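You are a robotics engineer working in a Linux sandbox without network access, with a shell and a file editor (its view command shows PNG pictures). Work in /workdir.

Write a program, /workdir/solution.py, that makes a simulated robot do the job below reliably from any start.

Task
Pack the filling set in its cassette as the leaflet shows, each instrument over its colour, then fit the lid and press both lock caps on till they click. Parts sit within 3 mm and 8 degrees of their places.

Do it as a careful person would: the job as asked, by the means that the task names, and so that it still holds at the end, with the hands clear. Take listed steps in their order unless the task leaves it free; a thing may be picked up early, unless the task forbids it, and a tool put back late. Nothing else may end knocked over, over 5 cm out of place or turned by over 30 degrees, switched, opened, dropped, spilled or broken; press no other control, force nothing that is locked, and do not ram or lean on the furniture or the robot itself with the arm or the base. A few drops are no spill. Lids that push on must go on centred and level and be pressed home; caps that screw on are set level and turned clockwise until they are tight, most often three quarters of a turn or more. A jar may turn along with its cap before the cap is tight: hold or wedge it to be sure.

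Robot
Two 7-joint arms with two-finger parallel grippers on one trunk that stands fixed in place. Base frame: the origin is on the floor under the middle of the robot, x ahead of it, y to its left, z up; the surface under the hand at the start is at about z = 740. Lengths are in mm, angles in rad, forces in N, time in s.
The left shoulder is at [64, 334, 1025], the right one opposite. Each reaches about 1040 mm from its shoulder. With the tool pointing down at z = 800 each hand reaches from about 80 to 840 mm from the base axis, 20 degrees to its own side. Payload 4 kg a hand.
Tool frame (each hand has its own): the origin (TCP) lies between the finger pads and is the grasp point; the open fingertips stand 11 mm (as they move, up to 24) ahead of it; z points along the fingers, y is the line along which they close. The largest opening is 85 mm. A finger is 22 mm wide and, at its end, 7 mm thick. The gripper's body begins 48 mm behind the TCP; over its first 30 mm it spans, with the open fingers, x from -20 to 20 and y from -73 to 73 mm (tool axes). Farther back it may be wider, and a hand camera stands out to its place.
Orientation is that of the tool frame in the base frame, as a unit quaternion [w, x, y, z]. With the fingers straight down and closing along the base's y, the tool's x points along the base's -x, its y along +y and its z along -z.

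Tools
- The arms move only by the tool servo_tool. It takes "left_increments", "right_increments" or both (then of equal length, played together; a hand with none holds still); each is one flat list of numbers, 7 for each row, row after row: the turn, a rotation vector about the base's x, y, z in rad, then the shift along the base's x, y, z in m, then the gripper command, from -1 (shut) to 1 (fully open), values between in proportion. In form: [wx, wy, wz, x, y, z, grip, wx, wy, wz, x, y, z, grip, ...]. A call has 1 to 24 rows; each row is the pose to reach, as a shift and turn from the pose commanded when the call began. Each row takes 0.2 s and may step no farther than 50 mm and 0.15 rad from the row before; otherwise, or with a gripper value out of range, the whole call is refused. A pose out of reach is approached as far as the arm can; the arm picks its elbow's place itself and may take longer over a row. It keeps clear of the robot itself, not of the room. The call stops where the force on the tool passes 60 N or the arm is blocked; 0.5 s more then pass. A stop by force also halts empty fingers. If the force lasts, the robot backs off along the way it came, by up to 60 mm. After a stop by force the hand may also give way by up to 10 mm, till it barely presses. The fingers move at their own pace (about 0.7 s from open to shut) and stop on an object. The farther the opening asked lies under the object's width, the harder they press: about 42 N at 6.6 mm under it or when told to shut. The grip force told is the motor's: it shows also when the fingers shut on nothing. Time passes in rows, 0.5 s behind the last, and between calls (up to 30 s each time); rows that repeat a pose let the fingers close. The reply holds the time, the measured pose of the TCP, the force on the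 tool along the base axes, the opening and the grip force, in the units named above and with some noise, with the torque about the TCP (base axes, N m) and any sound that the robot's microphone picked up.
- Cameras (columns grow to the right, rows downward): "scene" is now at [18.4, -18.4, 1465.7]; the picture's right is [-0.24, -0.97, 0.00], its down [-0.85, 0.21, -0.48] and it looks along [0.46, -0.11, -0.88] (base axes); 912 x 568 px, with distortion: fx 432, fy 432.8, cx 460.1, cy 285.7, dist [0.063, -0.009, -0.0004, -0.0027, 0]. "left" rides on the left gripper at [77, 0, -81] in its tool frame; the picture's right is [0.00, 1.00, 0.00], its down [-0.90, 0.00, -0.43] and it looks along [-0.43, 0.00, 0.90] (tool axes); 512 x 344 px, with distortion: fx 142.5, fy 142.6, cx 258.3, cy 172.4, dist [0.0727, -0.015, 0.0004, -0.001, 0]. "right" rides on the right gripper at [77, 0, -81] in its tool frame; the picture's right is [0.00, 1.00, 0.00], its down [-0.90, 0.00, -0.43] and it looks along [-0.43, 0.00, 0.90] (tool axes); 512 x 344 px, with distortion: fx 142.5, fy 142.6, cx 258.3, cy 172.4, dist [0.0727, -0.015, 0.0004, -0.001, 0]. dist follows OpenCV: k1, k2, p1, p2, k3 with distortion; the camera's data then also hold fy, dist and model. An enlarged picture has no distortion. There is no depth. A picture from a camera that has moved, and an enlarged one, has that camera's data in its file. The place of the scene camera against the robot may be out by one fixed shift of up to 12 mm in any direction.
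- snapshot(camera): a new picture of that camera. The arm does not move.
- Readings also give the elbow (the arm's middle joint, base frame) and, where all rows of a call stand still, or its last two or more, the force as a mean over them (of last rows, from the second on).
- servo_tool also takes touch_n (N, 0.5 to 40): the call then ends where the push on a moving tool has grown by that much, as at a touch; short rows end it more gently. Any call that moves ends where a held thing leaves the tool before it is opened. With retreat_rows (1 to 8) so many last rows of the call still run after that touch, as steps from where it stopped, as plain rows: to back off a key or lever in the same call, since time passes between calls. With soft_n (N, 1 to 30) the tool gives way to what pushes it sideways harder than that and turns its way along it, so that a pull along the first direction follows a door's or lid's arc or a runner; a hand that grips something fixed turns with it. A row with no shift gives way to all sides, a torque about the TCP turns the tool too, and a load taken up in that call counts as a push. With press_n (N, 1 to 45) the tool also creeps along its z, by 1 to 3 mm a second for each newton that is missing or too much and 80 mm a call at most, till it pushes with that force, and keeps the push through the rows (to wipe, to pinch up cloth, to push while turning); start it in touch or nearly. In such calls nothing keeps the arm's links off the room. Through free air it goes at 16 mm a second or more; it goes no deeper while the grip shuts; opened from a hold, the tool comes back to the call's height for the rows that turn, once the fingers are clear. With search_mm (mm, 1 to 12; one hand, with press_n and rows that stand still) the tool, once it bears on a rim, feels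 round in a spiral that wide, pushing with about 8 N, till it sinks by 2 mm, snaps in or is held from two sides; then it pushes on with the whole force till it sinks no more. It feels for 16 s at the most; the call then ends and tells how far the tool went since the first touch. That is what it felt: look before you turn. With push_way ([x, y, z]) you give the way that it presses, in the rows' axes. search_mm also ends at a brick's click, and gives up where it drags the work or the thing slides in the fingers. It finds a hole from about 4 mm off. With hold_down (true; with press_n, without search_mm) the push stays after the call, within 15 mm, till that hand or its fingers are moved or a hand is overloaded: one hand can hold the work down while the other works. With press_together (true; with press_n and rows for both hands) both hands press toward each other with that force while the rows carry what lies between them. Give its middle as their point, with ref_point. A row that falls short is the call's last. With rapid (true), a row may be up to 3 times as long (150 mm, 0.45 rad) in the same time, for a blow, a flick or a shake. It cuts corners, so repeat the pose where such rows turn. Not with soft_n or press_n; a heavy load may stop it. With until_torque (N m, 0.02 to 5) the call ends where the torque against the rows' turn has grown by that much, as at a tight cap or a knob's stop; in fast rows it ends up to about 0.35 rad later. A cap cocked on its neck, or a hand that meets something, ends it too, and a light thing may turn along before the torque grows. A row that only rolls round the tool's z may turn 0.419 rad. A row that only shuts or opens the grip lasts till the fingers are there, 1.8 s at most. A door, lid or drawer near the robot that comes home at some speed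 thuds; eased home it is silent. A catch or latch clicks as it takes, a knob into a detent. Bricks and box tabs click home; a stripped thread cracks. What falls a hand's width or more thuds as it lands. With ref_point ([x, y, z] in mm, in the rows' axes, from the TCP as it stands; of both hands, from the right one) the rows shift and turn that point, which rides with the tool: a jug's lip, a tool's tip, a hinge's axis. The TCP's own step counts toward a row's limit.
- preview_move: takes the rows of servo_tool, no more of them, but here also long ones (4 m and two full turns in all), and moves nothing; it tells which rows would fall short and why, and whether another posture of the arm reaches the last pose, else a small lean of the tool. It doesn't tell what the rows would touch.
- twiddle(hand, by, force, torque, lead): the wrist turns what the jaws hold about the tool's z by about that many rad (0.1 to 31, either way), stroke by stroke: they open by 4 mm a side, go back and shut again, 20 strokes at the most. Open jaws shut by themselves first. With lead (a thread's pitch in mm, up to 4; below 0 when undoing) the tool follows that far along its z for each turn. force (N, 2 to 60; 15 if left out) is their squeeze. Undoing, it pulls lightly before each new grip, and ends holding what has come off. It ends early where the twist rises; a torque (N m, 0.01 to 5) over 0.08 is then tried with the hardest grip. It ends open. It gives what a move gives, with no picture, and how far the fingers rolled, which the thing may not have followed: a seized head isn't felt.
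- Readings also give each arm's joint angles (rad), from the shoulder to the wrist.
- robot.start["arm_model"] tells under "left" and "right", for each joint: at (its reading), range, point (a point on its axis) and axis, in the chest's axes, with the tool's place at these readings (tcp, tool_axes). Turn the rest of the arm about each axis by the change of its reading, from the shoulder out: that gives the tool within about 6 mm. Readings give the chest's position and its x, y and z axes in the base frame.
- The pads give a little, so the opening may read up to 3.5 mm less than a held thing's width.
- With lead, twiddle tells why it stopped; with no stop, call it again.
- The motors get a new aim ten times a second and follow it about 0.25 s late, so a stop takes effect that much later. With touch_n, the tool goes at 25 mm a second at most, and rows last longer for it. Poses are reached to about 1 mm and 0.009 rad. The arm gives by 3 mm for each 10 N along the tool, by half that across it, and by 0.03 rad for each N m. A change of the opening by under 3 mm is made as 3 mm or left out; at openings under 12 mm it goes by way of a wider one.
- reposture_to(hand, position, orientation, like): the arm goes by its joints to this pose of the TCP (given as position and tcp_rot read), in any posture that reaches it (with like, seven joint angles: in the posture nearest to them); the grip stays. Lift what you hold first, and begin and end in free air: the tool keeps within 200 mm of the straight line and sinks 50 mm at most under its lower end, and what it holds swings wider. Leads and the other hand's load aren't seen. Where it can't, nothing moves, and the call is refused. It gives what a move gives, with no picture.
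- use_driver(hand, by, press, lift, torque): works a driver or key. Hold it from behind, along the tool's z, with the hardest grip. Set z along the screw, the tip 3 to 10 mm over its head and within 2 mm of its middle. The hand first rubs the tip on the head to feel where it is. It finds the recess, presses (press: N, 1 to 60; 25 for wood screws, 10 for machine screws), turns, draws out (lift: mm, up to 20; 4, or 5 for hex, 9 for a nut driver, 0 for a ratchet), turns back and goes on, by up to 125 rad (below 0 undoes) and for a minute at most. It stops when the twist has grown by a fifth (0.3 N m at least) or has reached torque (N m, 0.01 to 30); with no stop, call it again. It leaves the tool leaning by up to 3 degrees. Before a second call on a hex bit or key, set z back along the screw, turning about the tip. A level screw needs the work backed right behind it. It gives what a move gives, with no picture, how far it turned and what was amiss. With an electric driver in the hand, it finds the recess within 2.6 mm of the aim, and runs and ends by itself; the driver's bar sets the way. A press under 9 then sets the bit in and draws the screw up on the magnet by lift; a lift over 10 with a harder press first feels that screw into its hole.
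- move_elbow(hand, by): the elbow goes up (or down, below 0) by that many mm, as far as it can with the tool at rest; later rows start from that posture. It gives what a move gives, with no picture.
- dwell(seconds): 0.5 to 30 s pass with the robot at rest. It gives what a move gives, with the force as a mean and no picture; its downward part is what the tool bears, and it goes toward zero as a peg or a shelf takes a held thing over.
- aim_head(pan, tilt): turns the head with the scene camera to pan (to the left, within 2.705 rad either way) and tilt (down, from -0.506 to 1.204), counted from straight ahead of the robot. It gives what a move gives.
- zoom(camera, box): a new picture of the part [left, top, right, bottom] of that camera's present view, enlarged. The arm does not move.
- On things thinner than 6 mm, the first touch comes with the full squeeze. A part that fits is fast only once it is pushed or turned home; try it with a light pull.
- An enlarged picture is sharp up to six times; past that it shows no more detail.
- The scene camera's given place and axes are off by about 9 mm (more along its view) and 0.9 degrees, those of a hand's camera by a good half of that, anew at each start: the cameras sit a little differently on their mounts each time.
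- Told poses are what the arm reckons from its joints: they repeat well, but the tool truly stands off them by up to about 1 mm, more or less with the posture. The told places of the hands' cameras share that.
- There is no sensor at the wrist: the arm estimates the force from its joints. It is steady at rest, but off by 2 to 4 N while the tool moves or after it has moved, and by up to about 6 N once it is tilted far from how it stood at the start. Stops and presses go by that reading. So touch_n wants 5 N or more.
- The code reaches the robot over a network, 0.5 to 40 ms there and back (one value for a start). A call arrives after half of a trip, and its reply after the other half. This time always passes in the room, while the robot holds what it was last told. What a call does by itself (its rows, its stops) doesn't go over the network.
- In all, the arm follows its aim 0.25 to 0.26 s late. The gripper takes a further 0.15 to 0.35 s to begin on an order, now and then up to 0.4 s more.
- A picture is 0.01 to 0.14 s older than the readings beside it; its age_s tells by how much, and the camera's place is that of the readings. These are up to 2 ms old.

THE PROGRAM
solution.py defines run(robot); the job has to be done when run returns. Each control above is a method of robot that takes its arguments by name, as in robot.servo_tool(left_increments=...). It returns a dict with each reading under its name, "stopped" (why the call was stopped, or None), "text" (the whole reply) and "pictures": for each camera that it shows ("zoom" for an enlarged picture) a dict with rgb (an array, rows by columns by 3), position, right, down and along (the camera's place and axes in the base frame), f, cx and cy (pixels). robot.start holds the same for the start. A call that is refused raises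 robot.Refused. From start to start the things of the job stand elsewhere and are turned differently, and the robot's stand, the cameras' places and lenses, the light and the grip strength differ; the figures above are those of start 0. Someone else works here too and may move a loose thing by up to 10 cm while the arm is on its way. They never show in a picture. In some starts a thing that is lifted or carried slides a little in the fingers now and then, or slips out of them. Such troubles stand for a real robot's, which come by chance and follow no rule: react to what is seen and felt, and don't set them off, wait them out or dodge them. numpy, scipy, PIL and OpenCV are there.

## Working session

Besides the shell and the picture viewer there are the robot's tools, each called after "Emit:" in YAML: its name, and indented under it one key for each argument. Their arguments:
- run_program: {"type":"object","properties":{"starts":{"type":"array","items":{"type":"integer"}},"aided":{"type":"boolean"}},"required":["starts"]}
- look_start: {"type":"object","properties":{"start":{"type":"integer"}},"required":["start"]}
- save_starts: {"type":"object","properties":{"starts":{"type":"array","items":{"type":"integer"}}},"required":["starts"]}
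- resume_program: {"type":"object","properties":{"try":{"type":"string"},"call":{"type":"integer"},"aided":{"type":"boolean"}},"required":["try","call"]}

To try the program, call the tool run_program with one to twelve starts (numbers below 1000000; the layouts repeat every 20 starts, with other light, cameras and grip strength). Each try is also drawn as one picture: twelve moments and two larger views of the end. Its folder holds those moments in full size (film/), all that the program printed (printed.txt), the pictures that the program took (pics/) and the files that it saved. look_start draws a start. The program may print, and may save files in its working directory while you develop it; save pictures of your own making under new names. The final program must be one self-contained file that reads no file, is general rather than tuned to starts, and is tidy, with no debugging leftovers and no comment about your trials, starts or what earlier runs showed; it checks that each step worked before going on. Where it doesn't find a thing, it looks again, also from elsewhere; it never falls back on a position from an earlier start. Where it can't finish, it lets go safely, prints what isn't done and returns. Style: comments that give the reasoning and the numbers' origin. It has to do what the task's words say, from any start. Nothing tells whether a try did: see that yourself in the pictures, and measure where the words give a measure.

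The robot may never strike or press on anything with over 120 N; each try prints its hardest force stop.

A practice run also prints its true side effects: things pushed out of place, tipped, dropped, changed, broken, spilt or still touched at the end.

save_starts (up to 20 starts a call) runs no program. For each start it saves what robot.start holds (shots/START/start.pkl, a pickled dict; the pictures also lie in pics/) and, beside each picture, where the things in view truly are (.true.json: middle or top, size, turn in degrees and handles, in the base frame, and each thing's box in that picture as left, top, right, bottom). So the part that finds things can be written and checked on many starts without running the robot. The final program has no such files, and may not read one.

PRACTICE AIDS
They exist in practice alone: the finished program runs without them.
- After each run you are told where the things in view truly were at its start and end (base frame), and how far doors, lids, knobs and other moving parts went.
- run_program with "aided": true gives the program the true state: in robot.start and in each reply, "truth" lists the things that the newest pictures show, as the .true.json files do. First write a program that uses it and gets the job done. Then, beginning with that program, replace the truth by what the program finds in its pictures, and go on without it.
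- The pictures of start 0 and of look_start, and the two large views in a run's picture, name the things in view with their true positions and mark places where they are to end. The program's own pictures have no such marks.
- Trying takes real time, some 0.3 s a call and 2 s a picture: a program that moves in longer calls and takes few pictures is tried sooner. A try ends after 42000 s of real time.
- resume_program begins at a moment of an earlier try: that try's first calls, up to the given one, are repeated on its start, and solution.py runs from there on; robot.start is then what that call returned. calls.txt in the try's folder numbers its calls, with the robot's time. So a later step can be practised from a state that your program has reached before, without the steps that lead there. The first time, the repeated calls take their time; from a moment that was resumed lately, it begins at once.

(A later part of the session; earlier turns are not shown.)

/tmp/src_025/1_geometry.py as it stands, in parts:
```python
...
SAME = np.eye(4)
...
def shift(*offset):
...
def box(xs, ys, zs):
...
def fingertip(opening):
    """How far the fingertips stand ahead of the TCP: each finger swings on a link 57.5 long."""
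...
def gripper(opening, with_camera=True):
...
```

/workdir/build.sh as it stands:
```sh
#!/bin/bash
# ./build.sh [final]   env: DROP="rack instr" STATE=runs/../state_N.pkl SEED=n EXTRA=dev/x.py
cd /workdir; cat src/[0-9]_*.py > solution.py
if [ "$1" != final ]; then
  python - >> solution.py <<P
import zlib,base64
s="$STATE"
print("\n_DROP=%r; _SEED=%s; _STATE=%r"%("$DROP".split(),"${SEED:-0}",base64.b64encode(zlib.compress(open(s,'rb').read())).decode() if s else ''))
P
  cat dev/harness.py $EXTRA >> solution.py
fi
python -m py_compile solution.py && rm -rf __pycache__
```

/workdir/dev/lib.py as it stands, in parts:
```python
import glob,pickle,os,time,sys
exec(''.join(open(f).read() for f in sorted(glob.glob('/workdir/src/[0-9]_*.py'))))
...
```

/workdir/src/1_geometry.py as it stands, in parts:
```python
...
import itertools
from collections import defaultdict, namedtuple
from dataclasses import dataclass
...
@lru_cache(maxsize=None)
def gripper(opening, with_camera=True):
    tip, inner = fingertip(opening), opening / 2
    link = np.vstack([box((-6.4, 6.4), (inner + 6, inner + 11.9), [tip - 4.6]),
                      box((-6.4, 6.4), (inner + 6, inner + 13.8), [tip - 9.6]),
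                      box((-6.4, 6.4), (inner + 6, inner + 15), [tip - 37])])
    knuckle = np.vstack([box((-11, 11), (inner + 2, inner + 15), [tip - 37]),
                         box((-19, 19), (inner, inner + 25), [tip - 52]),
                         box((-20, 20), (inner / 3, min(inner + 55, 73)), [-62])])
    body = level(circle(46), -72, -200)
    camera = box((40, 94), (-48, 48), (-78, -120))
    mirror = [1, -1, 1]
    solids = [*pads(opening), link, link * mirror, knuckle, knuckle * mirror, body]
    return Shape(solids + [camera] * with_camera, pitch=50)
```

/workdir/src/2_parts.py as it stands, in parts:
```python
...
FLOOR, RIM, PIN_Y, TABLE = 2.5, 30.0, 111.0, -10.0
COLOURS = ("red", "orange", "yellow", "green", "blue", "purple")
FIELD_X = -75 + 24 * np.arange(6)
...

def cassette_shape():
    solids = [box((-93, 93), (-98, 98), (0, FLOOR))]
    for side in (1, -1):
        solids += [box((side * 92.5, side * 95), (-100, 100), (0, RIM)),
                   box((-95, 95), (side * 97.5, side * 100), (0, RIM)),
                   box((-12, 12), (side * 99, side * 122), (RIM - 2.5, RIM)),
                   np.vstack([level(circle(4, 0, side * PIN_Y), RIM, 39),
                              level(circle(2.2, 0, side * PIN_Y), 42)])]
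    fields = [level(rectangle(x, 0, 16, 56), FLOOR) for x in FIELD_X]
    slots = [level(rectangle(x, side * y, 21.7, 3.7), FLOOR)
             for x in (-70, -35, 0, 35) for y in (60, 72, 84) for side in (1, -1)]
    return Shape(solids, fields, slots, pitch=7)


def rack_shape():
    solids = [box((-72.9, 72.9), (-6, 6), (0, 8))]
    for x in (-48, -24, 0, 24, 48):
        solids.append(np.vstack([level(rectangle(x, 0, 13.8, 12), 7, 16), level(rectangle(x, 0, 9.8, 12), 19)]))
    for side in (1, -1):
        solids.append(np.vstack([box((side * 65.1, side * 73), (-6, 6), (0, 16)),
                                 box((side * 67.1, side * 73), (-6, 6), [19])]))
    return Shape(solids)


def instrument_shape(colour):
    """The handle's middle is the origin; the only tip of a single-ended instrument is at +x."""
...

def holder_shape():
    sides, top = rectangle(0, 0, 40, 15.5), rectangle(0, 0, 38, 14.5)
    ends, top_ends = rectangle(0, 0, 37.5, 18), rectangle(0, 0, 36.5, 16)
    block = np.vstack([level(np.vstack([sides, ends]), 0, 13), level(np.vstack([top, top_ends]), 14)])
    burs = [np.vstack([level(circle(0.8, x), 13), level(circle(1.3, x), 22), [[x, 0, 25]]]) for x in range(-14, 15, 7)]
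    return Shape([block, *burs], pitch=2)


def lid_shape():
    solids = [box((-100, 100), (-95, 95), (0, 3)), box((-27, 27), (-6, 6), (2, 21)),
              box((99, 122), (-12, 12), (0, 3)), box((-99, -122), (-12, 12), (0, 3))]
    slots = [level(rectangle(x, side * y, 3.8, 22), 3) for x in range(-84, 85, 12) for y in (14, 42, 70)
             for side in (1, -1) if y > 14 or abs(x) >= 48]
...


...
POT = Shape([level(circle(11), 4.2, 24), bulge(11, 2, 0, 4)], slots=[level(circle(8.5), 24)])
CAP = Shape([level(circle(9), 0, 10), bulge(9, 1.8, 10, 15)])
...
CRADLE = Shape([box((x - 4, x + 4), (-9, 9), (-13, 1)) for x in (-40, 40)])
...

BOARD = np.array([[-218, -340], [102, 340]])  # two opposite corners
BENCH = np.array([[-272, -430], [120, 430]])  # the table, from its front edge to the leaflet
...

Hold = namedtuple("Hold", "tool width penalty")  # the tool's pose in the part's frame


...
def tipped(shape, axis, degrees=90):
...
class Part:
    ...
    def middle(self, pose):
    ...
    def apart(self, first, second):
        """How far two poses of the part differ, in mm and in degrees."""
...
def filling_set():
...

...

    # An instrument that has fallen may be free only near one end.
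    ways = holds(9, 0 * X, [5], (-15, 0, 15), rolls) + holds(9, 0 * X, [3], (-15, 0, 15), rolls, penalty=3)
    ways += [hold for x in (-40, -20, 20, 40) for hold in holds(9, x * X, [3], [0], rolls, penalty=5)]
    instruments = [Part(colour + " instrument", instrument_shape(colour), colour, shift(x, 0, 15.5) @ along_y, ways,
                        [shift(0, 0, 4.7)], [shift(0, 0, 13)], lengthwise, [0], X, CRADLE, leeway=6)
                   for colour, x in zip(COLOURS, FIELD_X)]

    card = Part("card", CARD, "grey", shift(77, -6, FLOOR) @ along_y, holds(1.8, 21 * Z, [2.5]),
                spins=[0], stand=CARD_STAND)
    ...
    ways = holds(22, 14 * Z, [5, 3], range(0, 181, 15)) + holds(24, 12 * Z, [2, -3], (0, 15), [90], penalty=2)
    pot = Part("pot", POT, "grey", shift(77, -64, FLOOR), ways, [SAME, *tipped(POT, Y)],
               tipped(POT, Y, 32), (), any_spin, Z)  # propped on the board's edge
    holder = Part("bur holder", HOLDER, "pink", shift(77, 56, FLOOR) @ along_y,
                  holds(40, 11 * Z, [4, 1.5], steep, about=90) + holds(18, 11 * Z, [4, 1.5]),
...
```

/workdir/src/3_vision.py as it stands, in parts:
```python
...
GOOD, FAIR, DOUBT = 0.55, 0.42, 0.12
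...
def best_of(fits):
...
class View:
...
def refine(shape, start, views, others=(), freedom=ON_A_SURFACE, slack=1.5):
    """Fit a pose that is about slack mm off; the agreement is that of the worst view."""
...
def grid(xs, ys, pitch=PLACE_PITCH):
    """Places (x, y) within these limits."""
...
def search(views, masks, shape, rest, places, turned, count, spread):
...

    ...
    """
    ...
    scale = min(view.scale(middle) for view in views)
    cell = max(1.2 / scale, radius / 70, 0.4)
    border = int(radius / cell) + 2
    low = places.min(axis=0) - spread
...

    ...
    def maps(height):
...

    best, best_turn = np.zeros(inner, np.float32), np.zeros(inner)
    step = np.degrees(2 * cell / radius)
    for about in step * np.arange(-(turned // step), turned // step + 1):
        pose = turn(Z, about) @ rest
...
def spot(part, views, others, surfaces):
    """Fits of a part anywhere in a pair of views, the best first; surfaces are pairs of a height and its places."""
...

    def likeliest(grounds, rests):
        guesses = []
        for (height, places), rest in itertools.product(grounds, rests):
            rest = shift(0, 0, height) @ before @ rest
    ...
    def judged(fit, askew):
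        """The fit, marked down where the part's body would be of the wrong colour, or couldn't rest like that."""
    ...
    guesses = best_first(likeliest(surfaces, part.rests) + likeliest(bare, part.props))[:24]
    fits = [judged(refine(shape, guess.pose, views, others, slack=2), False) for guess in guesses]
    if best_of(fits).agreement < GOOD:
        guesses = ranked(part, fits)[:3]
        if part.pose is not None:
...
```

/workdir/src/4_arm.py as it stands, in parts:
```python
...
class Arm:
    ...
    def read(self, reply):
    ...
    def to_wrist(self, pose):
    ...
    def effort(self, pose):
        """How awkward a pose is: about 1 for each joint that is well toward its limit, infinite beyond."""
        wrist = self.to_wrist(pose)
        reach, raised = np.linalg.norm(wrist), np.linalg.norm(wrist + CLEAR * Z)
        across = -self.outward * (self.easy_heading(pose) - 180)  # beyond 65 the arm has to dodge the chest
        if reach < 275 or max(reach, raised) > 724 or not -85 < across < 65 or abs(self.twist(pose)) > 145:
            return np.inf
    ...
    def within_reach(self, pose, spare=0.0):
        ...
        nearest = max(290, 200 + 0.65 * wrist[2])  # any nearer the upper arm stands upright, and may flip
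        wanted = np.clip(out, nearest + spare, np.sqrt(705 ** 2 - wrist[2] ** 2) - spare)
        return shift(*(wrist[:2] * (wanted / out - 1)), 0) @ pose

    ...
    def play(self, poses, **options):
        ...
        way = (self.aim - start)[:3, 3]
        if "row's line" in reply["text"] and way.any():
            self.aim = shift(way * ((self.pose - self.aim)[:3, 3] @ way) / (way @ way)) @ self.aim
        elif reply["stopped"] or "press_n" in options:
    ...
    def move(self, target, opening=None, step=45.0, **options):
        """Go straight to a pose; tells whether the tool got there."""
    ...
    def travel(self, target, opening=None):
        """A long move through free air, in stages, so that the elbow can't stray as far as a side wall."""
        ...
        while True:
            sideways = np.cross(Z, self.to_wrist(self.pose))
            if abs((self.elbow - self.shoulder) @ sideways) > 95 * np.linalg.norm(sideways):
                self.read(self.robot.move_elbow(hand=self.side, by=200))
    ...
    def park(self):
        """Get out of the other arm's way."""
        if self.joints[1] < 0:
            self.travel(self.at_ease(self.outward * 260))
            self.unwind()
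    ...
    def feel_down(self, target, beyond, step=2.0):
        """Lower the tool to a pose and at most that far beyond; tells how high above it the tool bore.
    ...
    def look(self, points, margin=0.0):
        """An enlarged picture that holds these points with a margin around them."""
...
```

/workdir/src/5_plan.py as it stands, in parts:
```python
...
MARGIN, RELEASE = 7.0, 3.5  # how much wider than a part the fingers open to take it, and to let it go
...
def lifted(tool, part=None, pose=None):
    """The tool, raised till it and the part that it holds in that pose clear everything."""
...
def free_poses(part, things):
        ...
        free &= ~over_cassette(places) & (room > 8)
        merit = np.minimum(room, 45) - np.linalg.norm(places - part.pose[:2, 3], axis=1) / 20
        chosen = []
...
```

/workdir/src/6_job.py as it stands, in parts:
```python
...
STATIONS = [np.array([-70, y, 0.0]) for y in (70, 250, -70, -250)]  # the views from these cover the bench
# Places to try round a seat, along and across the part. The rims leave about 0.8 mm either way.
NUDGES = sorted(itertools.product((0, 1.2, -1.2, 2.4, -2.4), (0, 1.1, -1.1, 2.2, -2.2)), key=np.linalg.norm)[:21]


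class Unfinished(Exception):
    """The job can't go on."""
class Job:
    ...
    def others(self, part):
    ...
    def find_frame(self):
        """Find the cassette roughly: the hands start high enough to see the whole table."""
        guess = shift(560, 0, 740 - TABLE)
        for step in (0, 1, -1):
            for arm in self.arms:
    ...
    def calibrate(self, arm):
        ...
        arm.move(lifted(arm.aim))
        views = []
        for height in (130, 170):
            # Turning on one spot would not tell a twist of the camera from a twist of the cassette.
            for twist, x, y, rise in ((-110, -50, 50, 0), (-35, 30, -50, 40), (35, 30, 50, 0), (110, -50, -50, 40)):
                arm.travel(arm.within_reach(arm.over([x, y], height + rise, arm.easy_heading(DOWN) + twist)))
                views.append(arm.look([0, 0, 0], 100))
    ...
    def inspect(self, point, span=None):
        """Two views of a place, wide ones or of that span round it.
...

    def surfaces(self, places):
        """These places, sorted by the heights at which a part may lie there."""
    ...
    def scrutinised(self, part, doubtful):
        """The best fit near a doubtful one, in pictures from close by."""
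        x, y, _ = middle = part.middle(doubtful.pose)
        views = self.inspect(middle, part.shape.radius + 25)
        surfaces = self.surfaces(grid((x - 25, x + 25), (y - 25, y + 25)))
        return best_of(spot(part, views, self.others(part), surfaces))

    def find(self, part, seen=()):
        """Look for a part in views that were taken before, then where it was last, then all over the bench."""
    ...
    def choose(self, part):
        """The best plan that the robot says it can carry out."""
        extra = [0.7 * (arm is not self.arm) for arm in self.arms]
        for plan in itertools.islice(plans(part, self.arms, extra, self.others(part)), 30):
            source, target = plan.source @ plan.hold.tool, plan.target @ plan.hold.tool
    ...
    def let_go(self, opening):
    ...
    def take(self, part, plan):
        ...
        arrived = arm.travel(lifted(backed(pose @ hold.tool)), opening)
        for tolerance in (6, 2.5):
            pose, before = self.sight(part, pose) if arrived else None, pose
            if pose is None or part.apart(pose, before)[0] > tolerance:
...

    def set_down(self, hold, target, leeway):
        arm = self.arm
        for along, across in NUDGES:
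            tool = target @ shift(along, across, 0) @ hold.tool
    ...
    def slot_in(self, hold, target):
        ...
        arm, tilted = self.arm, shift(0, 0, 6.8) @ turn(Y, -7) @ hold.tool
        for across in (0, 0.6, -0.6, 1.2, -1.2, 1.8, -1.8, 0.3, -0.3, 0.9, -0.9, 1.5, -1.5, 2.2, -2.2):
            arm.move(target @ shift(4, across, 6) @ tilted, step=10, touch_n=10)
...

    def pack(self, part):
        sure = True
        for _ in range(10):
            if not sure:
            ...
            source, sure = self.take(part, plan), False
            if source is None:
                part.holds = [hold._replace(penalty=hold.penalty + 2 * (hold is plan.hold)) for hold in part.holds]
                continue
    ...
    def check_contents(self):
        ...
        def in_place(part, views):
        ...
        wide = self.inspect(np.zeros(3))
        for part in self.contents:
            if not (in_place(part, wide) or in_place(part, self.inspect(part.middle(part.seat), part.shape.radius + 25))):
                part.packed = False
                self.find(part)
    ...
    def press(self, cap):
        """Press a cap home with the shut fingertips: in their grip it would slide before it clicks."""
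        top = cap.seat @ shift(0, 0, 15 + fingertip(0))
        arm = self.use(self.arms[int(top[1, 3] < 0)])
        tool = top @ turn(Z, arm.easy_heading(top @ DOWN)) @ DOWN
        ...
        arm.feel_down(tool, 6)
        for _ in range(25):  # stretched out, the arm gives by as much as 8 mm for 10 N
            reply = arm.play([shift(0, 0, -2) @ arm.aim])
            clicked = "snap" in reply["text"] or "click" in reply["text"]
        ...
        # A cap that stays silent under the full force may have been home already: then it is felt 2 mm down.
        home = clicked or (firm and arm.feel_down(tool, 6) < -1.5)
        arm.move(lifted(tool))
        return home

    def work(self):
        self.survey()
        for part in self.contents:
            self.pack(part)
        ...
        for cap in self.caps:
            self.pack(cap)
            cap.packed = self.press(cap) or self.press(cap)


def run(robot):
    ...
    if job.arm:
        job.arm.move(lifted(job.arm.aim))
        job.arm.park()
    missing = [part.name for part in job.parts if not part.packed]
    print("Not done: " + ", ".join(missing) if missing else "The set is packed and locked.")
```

```bash
cd /workdir; python - <<'E'
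def sub(p,a,b):
    s=open(p).read(); assert s.count(a)==1,(p,a,s.count(a)); open(p,'w').write(s.replace(a,b))
p='src/6_job.py'
sub(p,'''        home = clicked or (firm and arm.feel_down(tool, 6) < -1.5)
        arm.move(lifted(tool))
        return home
''','''        home = clicked or (firm and abs(arm.feel_down(tool, 6) + 2.2) < 0.6)
        arm.move(lifted(tool))
        return home

    def lock(self, cap):
        for _ in range(3):
            self.pack(cap)
            cap.packed = self.press(cap)
            if cap.packed:
                return
            self.find(cap)
        raise Unfinished("a lock cap won't click")
''')
sub(p,'''            self.pack(cap)
            cap.packed = self.press(cap) or self.press(cap)
''','''            self.lock(cap)

    def withdraw(self):
        """Set down whatever the fingers still hold, and take the hand out of the way."""
        arm = self.arm
        if arm.asked == 0 and arm.opening > 1:
            arm.feel_down(arm.aim, arm.aim[2, 3])
            self.let_go(arm.opening + RELEASE)
        arm.move(lifted(arm.aim))
        arm.park()
''')
sub(p,'''        job.arm.move(lifted(job.arm.aim))
        job.arm.park()
''','''        job.withdraw()
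''')
sub('src/3_vision.py','''    fits = [judged(refine(shape, guess.pose, views, others, slack=2), False) for guess in guesses]
''','''    poses = [guess.pose for guess in guesses] + [part.seat] * (part.pose is not None)
    fits = [judged(refine(shape, pose, views, others, slack=2), False) for pose in poses]
''')
E
awk 'length>120{print FILENAME": "FNR": "length}' src/*.py; python -m pyflakes --version 2>/dev/null; cat src/[0-9]_*.py > /tmp/all.py; python - <<'E'
import ast,re
s=open('/tmp/all.py').read(); t=ast.parse(s)
names=set()
for n in ast.walk(t):
    if isinstance(n,(ast.FunctionDef,ast.ClassDef)): names.add(n.name)
    if isinstance(n,ast.Name) and isinstance(n.ctx,ast.Store): names.add(n.id)
    if isinstance(n,ast.Attribute) and isinstance(n.ctx,ast.Store): names.add(n.attr)
    if isinstance(n,ast.alias): names.add(n.asname or n.name)
    if isinstance(n,ast.arg): names.add(n.arg)
print([n for n in names if len(re.findall(r'\b'+n+r'\b',s))<2])
E
```

```text
src/6_job.py: 81: 121
src/6_job.py: 292: 122
['defaultdict']
```

```bash
cd /workdir; python - <<'E'
def sub(p,a,b):
    s=open(p).read(); assert s.count(a)==1,(p,a,s.count(a)); open(p,'w').write(s.replace(a,b))
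p='src/1_geometry.py'
sub(p,'from collections import defaultdict, namedtuple','from collections import namedtuple')
sub(p,'''def gripper(opening, with_camera=True):
''','''def gripper(opening, with_camera=True):
    """The hand as solids in the tool frame: from the pads back to the body, and the camera beside it."""
''')
p='src/2_parts.py'
sub(p,'''def cassette_shape():
''','''def cassette_shape():
    """The floor with its colour fields and slots, four walls, and two tabs that carry the lock pins."""
''')
sub(p,'''def rack_shape():
''','''def rack_shape():
    """A bar with five whole teeth and two half ones; the notches between them are 24 apart."""
''')
sub(p,'''def holder_shape():
''','''def holder_shape():
    """A block with bevelled edges, and five burs standing in it."""
''')
sub(p,'''def lid_shape():
''','''def lid_shape():
    """A slotted plate with a handle, and two tabs whose holes go over the pins."""
''')
sub(p,'''BOARD = np.array''','''# The cassette is nested on the board, so its frame also places the board and what stands behind it.
BOARD = np.array''')
sub(p,'''Hold = namedtuple("Hold", "tool width penalty")  # the tool's pose in the part's frame
''','''# The tool's pose in the part's frame. A penalty of 1 weighs as much as leaning the tool by 10 degrees.
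Hold = namedtuple("Hold", "tool width penalty")
''')
sub(p,'''    # An instrument that has fallen may be free only near one end.
''','''    # The tool rolls round a handle to keep its knuckles off the walls, and the racks' notches guide the handle
    # down from 6 high. An instrument that has fallen may be free only near one end.
''')
sub(p,'''    card = Part("card"''','''    # The card is taken by its faces, and only by the top third, which stays above its rails and the pot.
    card = Part("card"''')
sub(p,'''    pot = Part("pot", POT, "grey", shift(77, -64, FLOOR), ways, [SAME, *tipped(POT, Y)],
               tipped(POT, Y, 32), (), any_spin, Z)  # propped on the board's edge
''','''    pot = Part("pot", POT, "grey", shift(77, -64, FLOOR), ways, [SAME, *tipped(POT, Y)],
               props=tipped(POT, Y, 32), spins=any_spin, axis=Z)  # it can lean like that on the board's edge
''')
sub(p,'''    instruments = [Part(colour + " instrument", instrument_shape(colour), colour, shift(x, 0, 15.5) @ along_y, ways,
                        [shift(0, 0, 4.7)], [shift(0, 0, 13)], lengthwise, [0], X, CRADLE, leeway=6)
                   for colour, x in zip(COLOURS, FIELD_X)]
''','''    instruments = [Part(colour + " instrument", instrument_shape(colour), colour, shift(x, 0, 15.5) @ along_y, ways,
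                        rests=[shift(0, 0, 4.7)], props=[shift(0, 0, 13)], slants=lengthwise, spins=[0], axis=X,
                        stand=CRADLE, leeway=6) for colour, x in zip(COLOURS, FIELD_X)]
''')
p='src/3_vision.py'
sub(p,'''    cell = max(1.2 / scale, radius / 70, 0.4)
''','''    cell = max(1.2 / scale, radius / 70, 0.4)  # no finer than the pixels, or than the shape's size calls for
''')
sub(p,'''    step = np.degrees(2 * cell / radius)
''','''    step = np.degrees(2 * cell / radius)  # which moves the shape's ends by two cells
''')
sub(p,'''    def likeliest(grounds, rests):
''','''    def likeliest(grounds, rests):
        """Search only where the part's colour shows, in tiles small enough to be seen from one side."""
''')
sub(p,'''    if best_of(fits).agreement < GOOD:
        guesses = ranked''','''    if best_of(fits).agreement < GOOD:  # it may lie askew on something, not far from where it fell
        guesses = ranked''')
sub(p,'''    for _ in range(25):
        reaches =''','''    for _ in range(25):  # whenever the fit has settled, the edges' reach is halved, down to 1.5 pixels
        reaches =''')
p='src/4_arm.py'
sub(p,'''        """How awkward a pose is: about 1 for each joint that is well toward its limit, infinite beyond."""
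''','''        """How awkward a pose is: about 1 for each joint that is well toward its limit, infinite beyond.

        The limits follow from the links' lengths and the joints' ranges in the arm model, less a margin.
        """
''')
sub(p,'''        wanted = np.clip(out, nearest + spare, np.sqrt(705 ** 2 - wrist[2] ** 2) - spare)
''','''        wanted = np.clip(out, nearest + spare, np.sqrt(705 ** 2 - wrist[2] ** 2) - spare)  # straight, it spans 734
''')
sub(p,'''        if "row's line" in reply["text"] and way.any():
''','''        if "row's line" in reply["text"] and way.any():  # after a touch: the nearest point on the way
''')
sub(p,'''            sideways = np.cross(Z, self.to_wrist(self.pose))
''','''            sideways = np.cross(Z, self.to_wrist(self.pose))  # an elbow 95 out that way is some 20 degrees off the top
''')
sub(p,'''        if self.joints[1] < 0:
''','''        if self.joints[1] < 0:  # the upper arm has flipped over backward
''')
p='src/5_plan.py'
sub(p,'''        merit = np.minimum(room, 45)''','''        # Room counts till a whole finger fits into it; after that, the nearer place is the better one.
        merit = np.minimum(room, 45)''')
p='src/6_job.py'
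sub(p,'''# Places to try round a seat, along and across the part. The rims leave about 0.8 mm either way.
NUDGES = sorted(itertools.product((0, 1.2, -1.2, 2.4, -2.4), (0, 1.1, -1.1, 2.2, -2.2)), key=np.linalg.norm)[:21]
''','''# Places to try round a seat, along and across the part, the nearest first. The rims leave about 0.8 mm either
# way, so no place between them is missed; the four farthest corners are left out.
NUDGES = sorted(itertools.product((0, 1.2, -1.2, 2.4, -2.4), (0, 1.1, -1.1, 2.2, -2.2)), key=np.linalg.norm)[:-4]
''')
sub(p,'''        guess = shift(560, 0, 740 - TABLE)
''','''        guess = shift(560, 0, 740 - TABLE)  # the middle of the arms' reach, and the table's told height
''')
sub(p,'''        views = []
        for step in (-0.15 * height, 0.15 * height):
            arm.travel(shift(step, step * arm.outward, 0) @ middle)
            views.append(arm.look(point + box((-200, 190), (-130, 130), [0])) if span is None else arm.look(point, span))
''','''        area = box((-200, 190), (-130, 130), [0]) if span is None else box((-span, span), (-span, span), [0])
        views = []
        for step in (-0.15 * height, 0.15 * height):
            arm.travel(shift(step, step * arm.outward, 0) @ middle)
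            views.append(arm.look(point + area))
''')
sub(p,'''        for part in self.contents:
            if not (in_place(part, wide) or in_place(part, self.inspect(part.middle(part.seat), part.shape.radius + 25))):
''','''        for part in self.contents:
            if not (in_place(part, wide) or in_place(part, self.close_up(part, part.seat))):
''')
sub(p,'''    def surfaces(self, places):''','''    def close_up(self, part, pose):
        return self.inspect(part.middle(pose), part.shape.radius + 25)

    def surfaces(self, places):''')
sub(p,'''        x, y, _ = middle = part.middle(doubtful.pose)
        views = self.inspect(middle, part.shape.radius + 25)
        surfaces = self.surfaces(grid((x - 25, x + 25), (y - 25, y + 25)))
        return best_of(spot(part, views, self.others(part), surfaces))
''','''        x, y, _ = part.middle(doubtful.pose)
        surfaces = self.surfaces(grid((x - 25, x + 25), (y - 25, y + 25)))
        return best_of(spot(part, self.close_up(part, doubtful.pose), self.others(part), surfaces))
''')
sub(p,'''        extra = [0.7 * (arm is not self.arm) for arm in self.arms]
''','''        extra = [0.7 * (arm is not self.arm) for arm in self.arms]  # change hands only for a clear gain
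''')
sub(p,'''        for tolerance in (6, 2.5):
''','''        for tolerance in (6, 2.5):  # how far a look may differ from the one before, if nothing has moved
''')
sub(p,'''    def set_down(self, hold, target, leeway):
''','''    def set_down(self, hold, target, leeway):
        """Feel for the place where the part goes down to within that leeway, and ease the push there."""
''')
sub(p,'''        for across in (0, 0.6''','''        # It's tried in steps of half the play: first every other place, then those in between.
        for across in (0, 0.6''')
sub(p,'''    def pack(self, part):
''','''    def pack(self, part):
        """Move the part till it is seen in its seat. After any mishap it is looked for afresh."""
''')
sub(p,'''            if source is None:
''','''            if source is None:  # next time, favour another hold
''')
sub(p,'''    def work(self):
''','''    def work(self):
        """The leaflet's steps in their order."""
''')
sub(p,'''        top = cap.seat @ shift(0, 0, 15 + fingertip(0))
''','''        top = cap.seat @ shift(0, 0, CAP.corners[:, 2].max() + fingertip(0))
''')
E
sed -i 's/^import glob,pickle,os,time,sys/import glob,pickle,os,time,sys\nfrom collections import defaultdict/' dev/lib.py
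awk 'length>120{print FILENAME": "FNR": "length}' src/*.py
cat > dev/x_lock.py <<'E'

_press4, _lower4, _cnt = Job.press, Job.refit, [0, 0]
def _p4(j, cap):
    _cnt[0] += 1
    if _cnt[0] == 1: return False
    return _press4(j, cap) and _cnt[0] != 2
def _r4(j, part, *a):
    if part is j.caps[1]:
        j.arm.travel(shift(-160, 60, 0) @ j.arm.aim); raise Unfinished('test')
    return _lower4(j, part, *a)
Job.press, Job.refit = _p4, _r4
E
STATE=runs/019_start121/state_422.pkl EXTRA=dev/x_lock.py ./build.sh
```

```text
(no output)
```

Emit:
resume_program:
  try: "019_start121"
  call: 422

```text
start 121: the program ran to its end; ended at 647 s after 128 calls; force stops 0; side effects: none; picture: runs/033_start121/film.png
truly, at the start (base frame, mm): small bur holder middle [320.0, 125.0, 762.0], turned 171.0 degrees; small steel pot middle [243.0, 4.0, 756.0], turned 150.0 degrees; indicator card middle [291.0, -100.0, 762.0], turned -90.0 degrees; notched rack middle [338.0, 20.0, 759.0], turned 0.0 degrees; notched rack middle [288.0, 20.0, 759.0], turned 0.0 degrees; red handled mirror middle [361.0, -291.0, 763.0], turned -90.0 degrees; orange handled probe middle [451.0, -290.0, 763.0], turned -90.0 degrees; yellow handled probe middle [540.0, -289.0, 763.0], turned -90.0 degrees; green handled excavator middle [316.0, -277.0, 763.0], turned -90.0 degrees; blue handled plugger middle [496.0, -277.0, 763.0], turned -90.0 degrees; purple handled burnisher middle [406.0, -277.0, 763.0], turned -90.0 degrees; slotted steel lid middle [470.0, 264.0, 760.0], turned -92.0 degrees; lock cap middle [287.0, 264.0, 757.0], turned -105.0 degrees; lock cap middle [281.0, 174.0, 757.0], turned 37.0 degrees; filling set cassette middle [474.0, -35.0, 771.0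], turned -90.0 degrees; work board middle [416.0, -35.0, 751.0], turned -90.0 degrees
truly, at the end (base frame, mm): small bur holder middle [552.0, 22.0, 765.0], turned -90.0 degrees; small steel pot middle [552.0, -98.0, 765.0], turned -32.0 degrees; indicator card middle [551.0, -40.0, 765.0], turned -90.0 degrees; notched rack middle [460.0, -76.0, 762.0], turned -90.0 degrees; notched rack middle [459.0, 7.0, 762.0], turned -90.0 degrees; red handled mirror middle [400.0, -48.0, 766.0], turned -90.0 degrees; orange handled probe middle [423.0, -48.0, 766.0], turned -90.0 degrees; yellow handled probe middle [446.0, -47.0, 766.0], turned -90.0 degrees; green handled excavator middle [471.0, -34.0, 766.0], turned -90.0 degrees; blue handled plugger middle [496.0, -34.0, 766.0], turned -90.0 degrees; purple handled burnisher middle [519.0, -35.0, 766.0], turned -90.0 degrees; slotted steel lid middle [475.0, -34.0, 790.0], turned -90.0 degrees; lock cap middle [475.0, -145.0, 791.0], turned -74.0 degrees; lock cap middle [314.0, 136.0, 757.0], turned 98.0 degrees; orange t-shirt middle [725.0, 370.0, 779.0], its own corners (two of the hem, then the upper outer ends) [[644.0, 375.0, 746.0], [720.0, 393.0, 745.0], [741.0, 272.0, 745.0], [664.0, 443.0, 747.0]], the middle of its top edge [817.0, 318.0, 746.0], 17% lying open; linen tub middle [716.0, 360.0, 782.0], turned -90.0 degrees
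Stopped: test
Not done: lock cap
```

```bash
cd /workdir; grep -v "inspect\|follow\|inhand" runs/033_start121/log.txt | cut -c1-170 | head -60
```

```text
[ 423    0.0] plan lock cap left (-186.9,299.3,0.0|0.0 t0) (0.0,-111.0,35.0|30.0 t0) w 18 lean 15 15
[ 430  523.2]    grip 0 17.6 42.1
[ 435  531.4]      held (0.3,-110.8,60.0|29.9 t0) [   0.3 -110.8   65. ] 17.6 []
[ 444  538.4]    feel -0.30 off [-0.11 -0.65] lag 1.7 F [-0.6, 1.9, 3.4] w 17.6
[ 446  540.9]    grip 21.5 21.6 0.0
[ 449  543.3] packed lock cap (0.0,-111.3,35.0|0.0 t0)
[ 456  552.5]    spot #6 lock cap ['0.71(1.1,-110.0,35.0|2.1 t0)', '0.36(-215.0,-234.1,9.0|19.7 t90)']
[ 456  552.5] FIND lock cap (1.1,-110.0,35.0|-0.0 t0) []
[ 456  552.5] packed lock cap (1.1,-110.0,35.0|-0.0 t0)
[ 465  564.0]    feel -1.00 off [ 0.65 -0.1 ] lag 3.0 F [0.5, -2.4, 8.5] w 0.0
[ 469  566.8]    ! servo_tool None ['heard: snap']
[ 471  569.6] pressed True
[ 476  574.3]    spot #8 lock cap ['0.72(0.9,-110.3,35.0|0.1 t0)', '0.38(-188.5,-62.7,9.0|1.7 t90)']
[ 476  574.3] FIND lock cap (0.9,-110.3,35.0|-0.0 t0) []
[ 476  574.3] packed lock cap (0.9,-110.3,35.0|-0.0 t0)
[ 485  585.8]    feel -2.20 off [-0.05 -0.  ] lag 1.8 F [-0.8, -2.1, 4.8] w 0.0
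[ 502  599.5]    feel -2.20 off [0.55 0.2 ] lag 1.8 F [-1.0, -0.7, 5.6] w 0.0
[ 503  600.6] pressed True
[ 505  603.7] plan lock cap left (-193.0,209.7,0.0|-30.0 t0) (0.0,111.0,35.0|30.0 t0) w 18 lean 15 15
[ 511  611.6]    grip 0 18.0 41.2
[ 545  639.5]    feel -60.18 off [ 0.43 -0.04] lag 1.63 F [-2.3, 2.0, 5.2] w 18.0
[ 546  640.9]    grip 21.5 21.2 0.0
[ 550  646.5] end 798s
```

```bash
cd /workdir; rm -rf /tmp/src_033; cp -r src /tmp/src_033; ./build.sh; grep -n "_STATE=" solution.py | cut -c1-60
```

```text
1480:_DROP=[]; _SEED=0; _STATE=''
```

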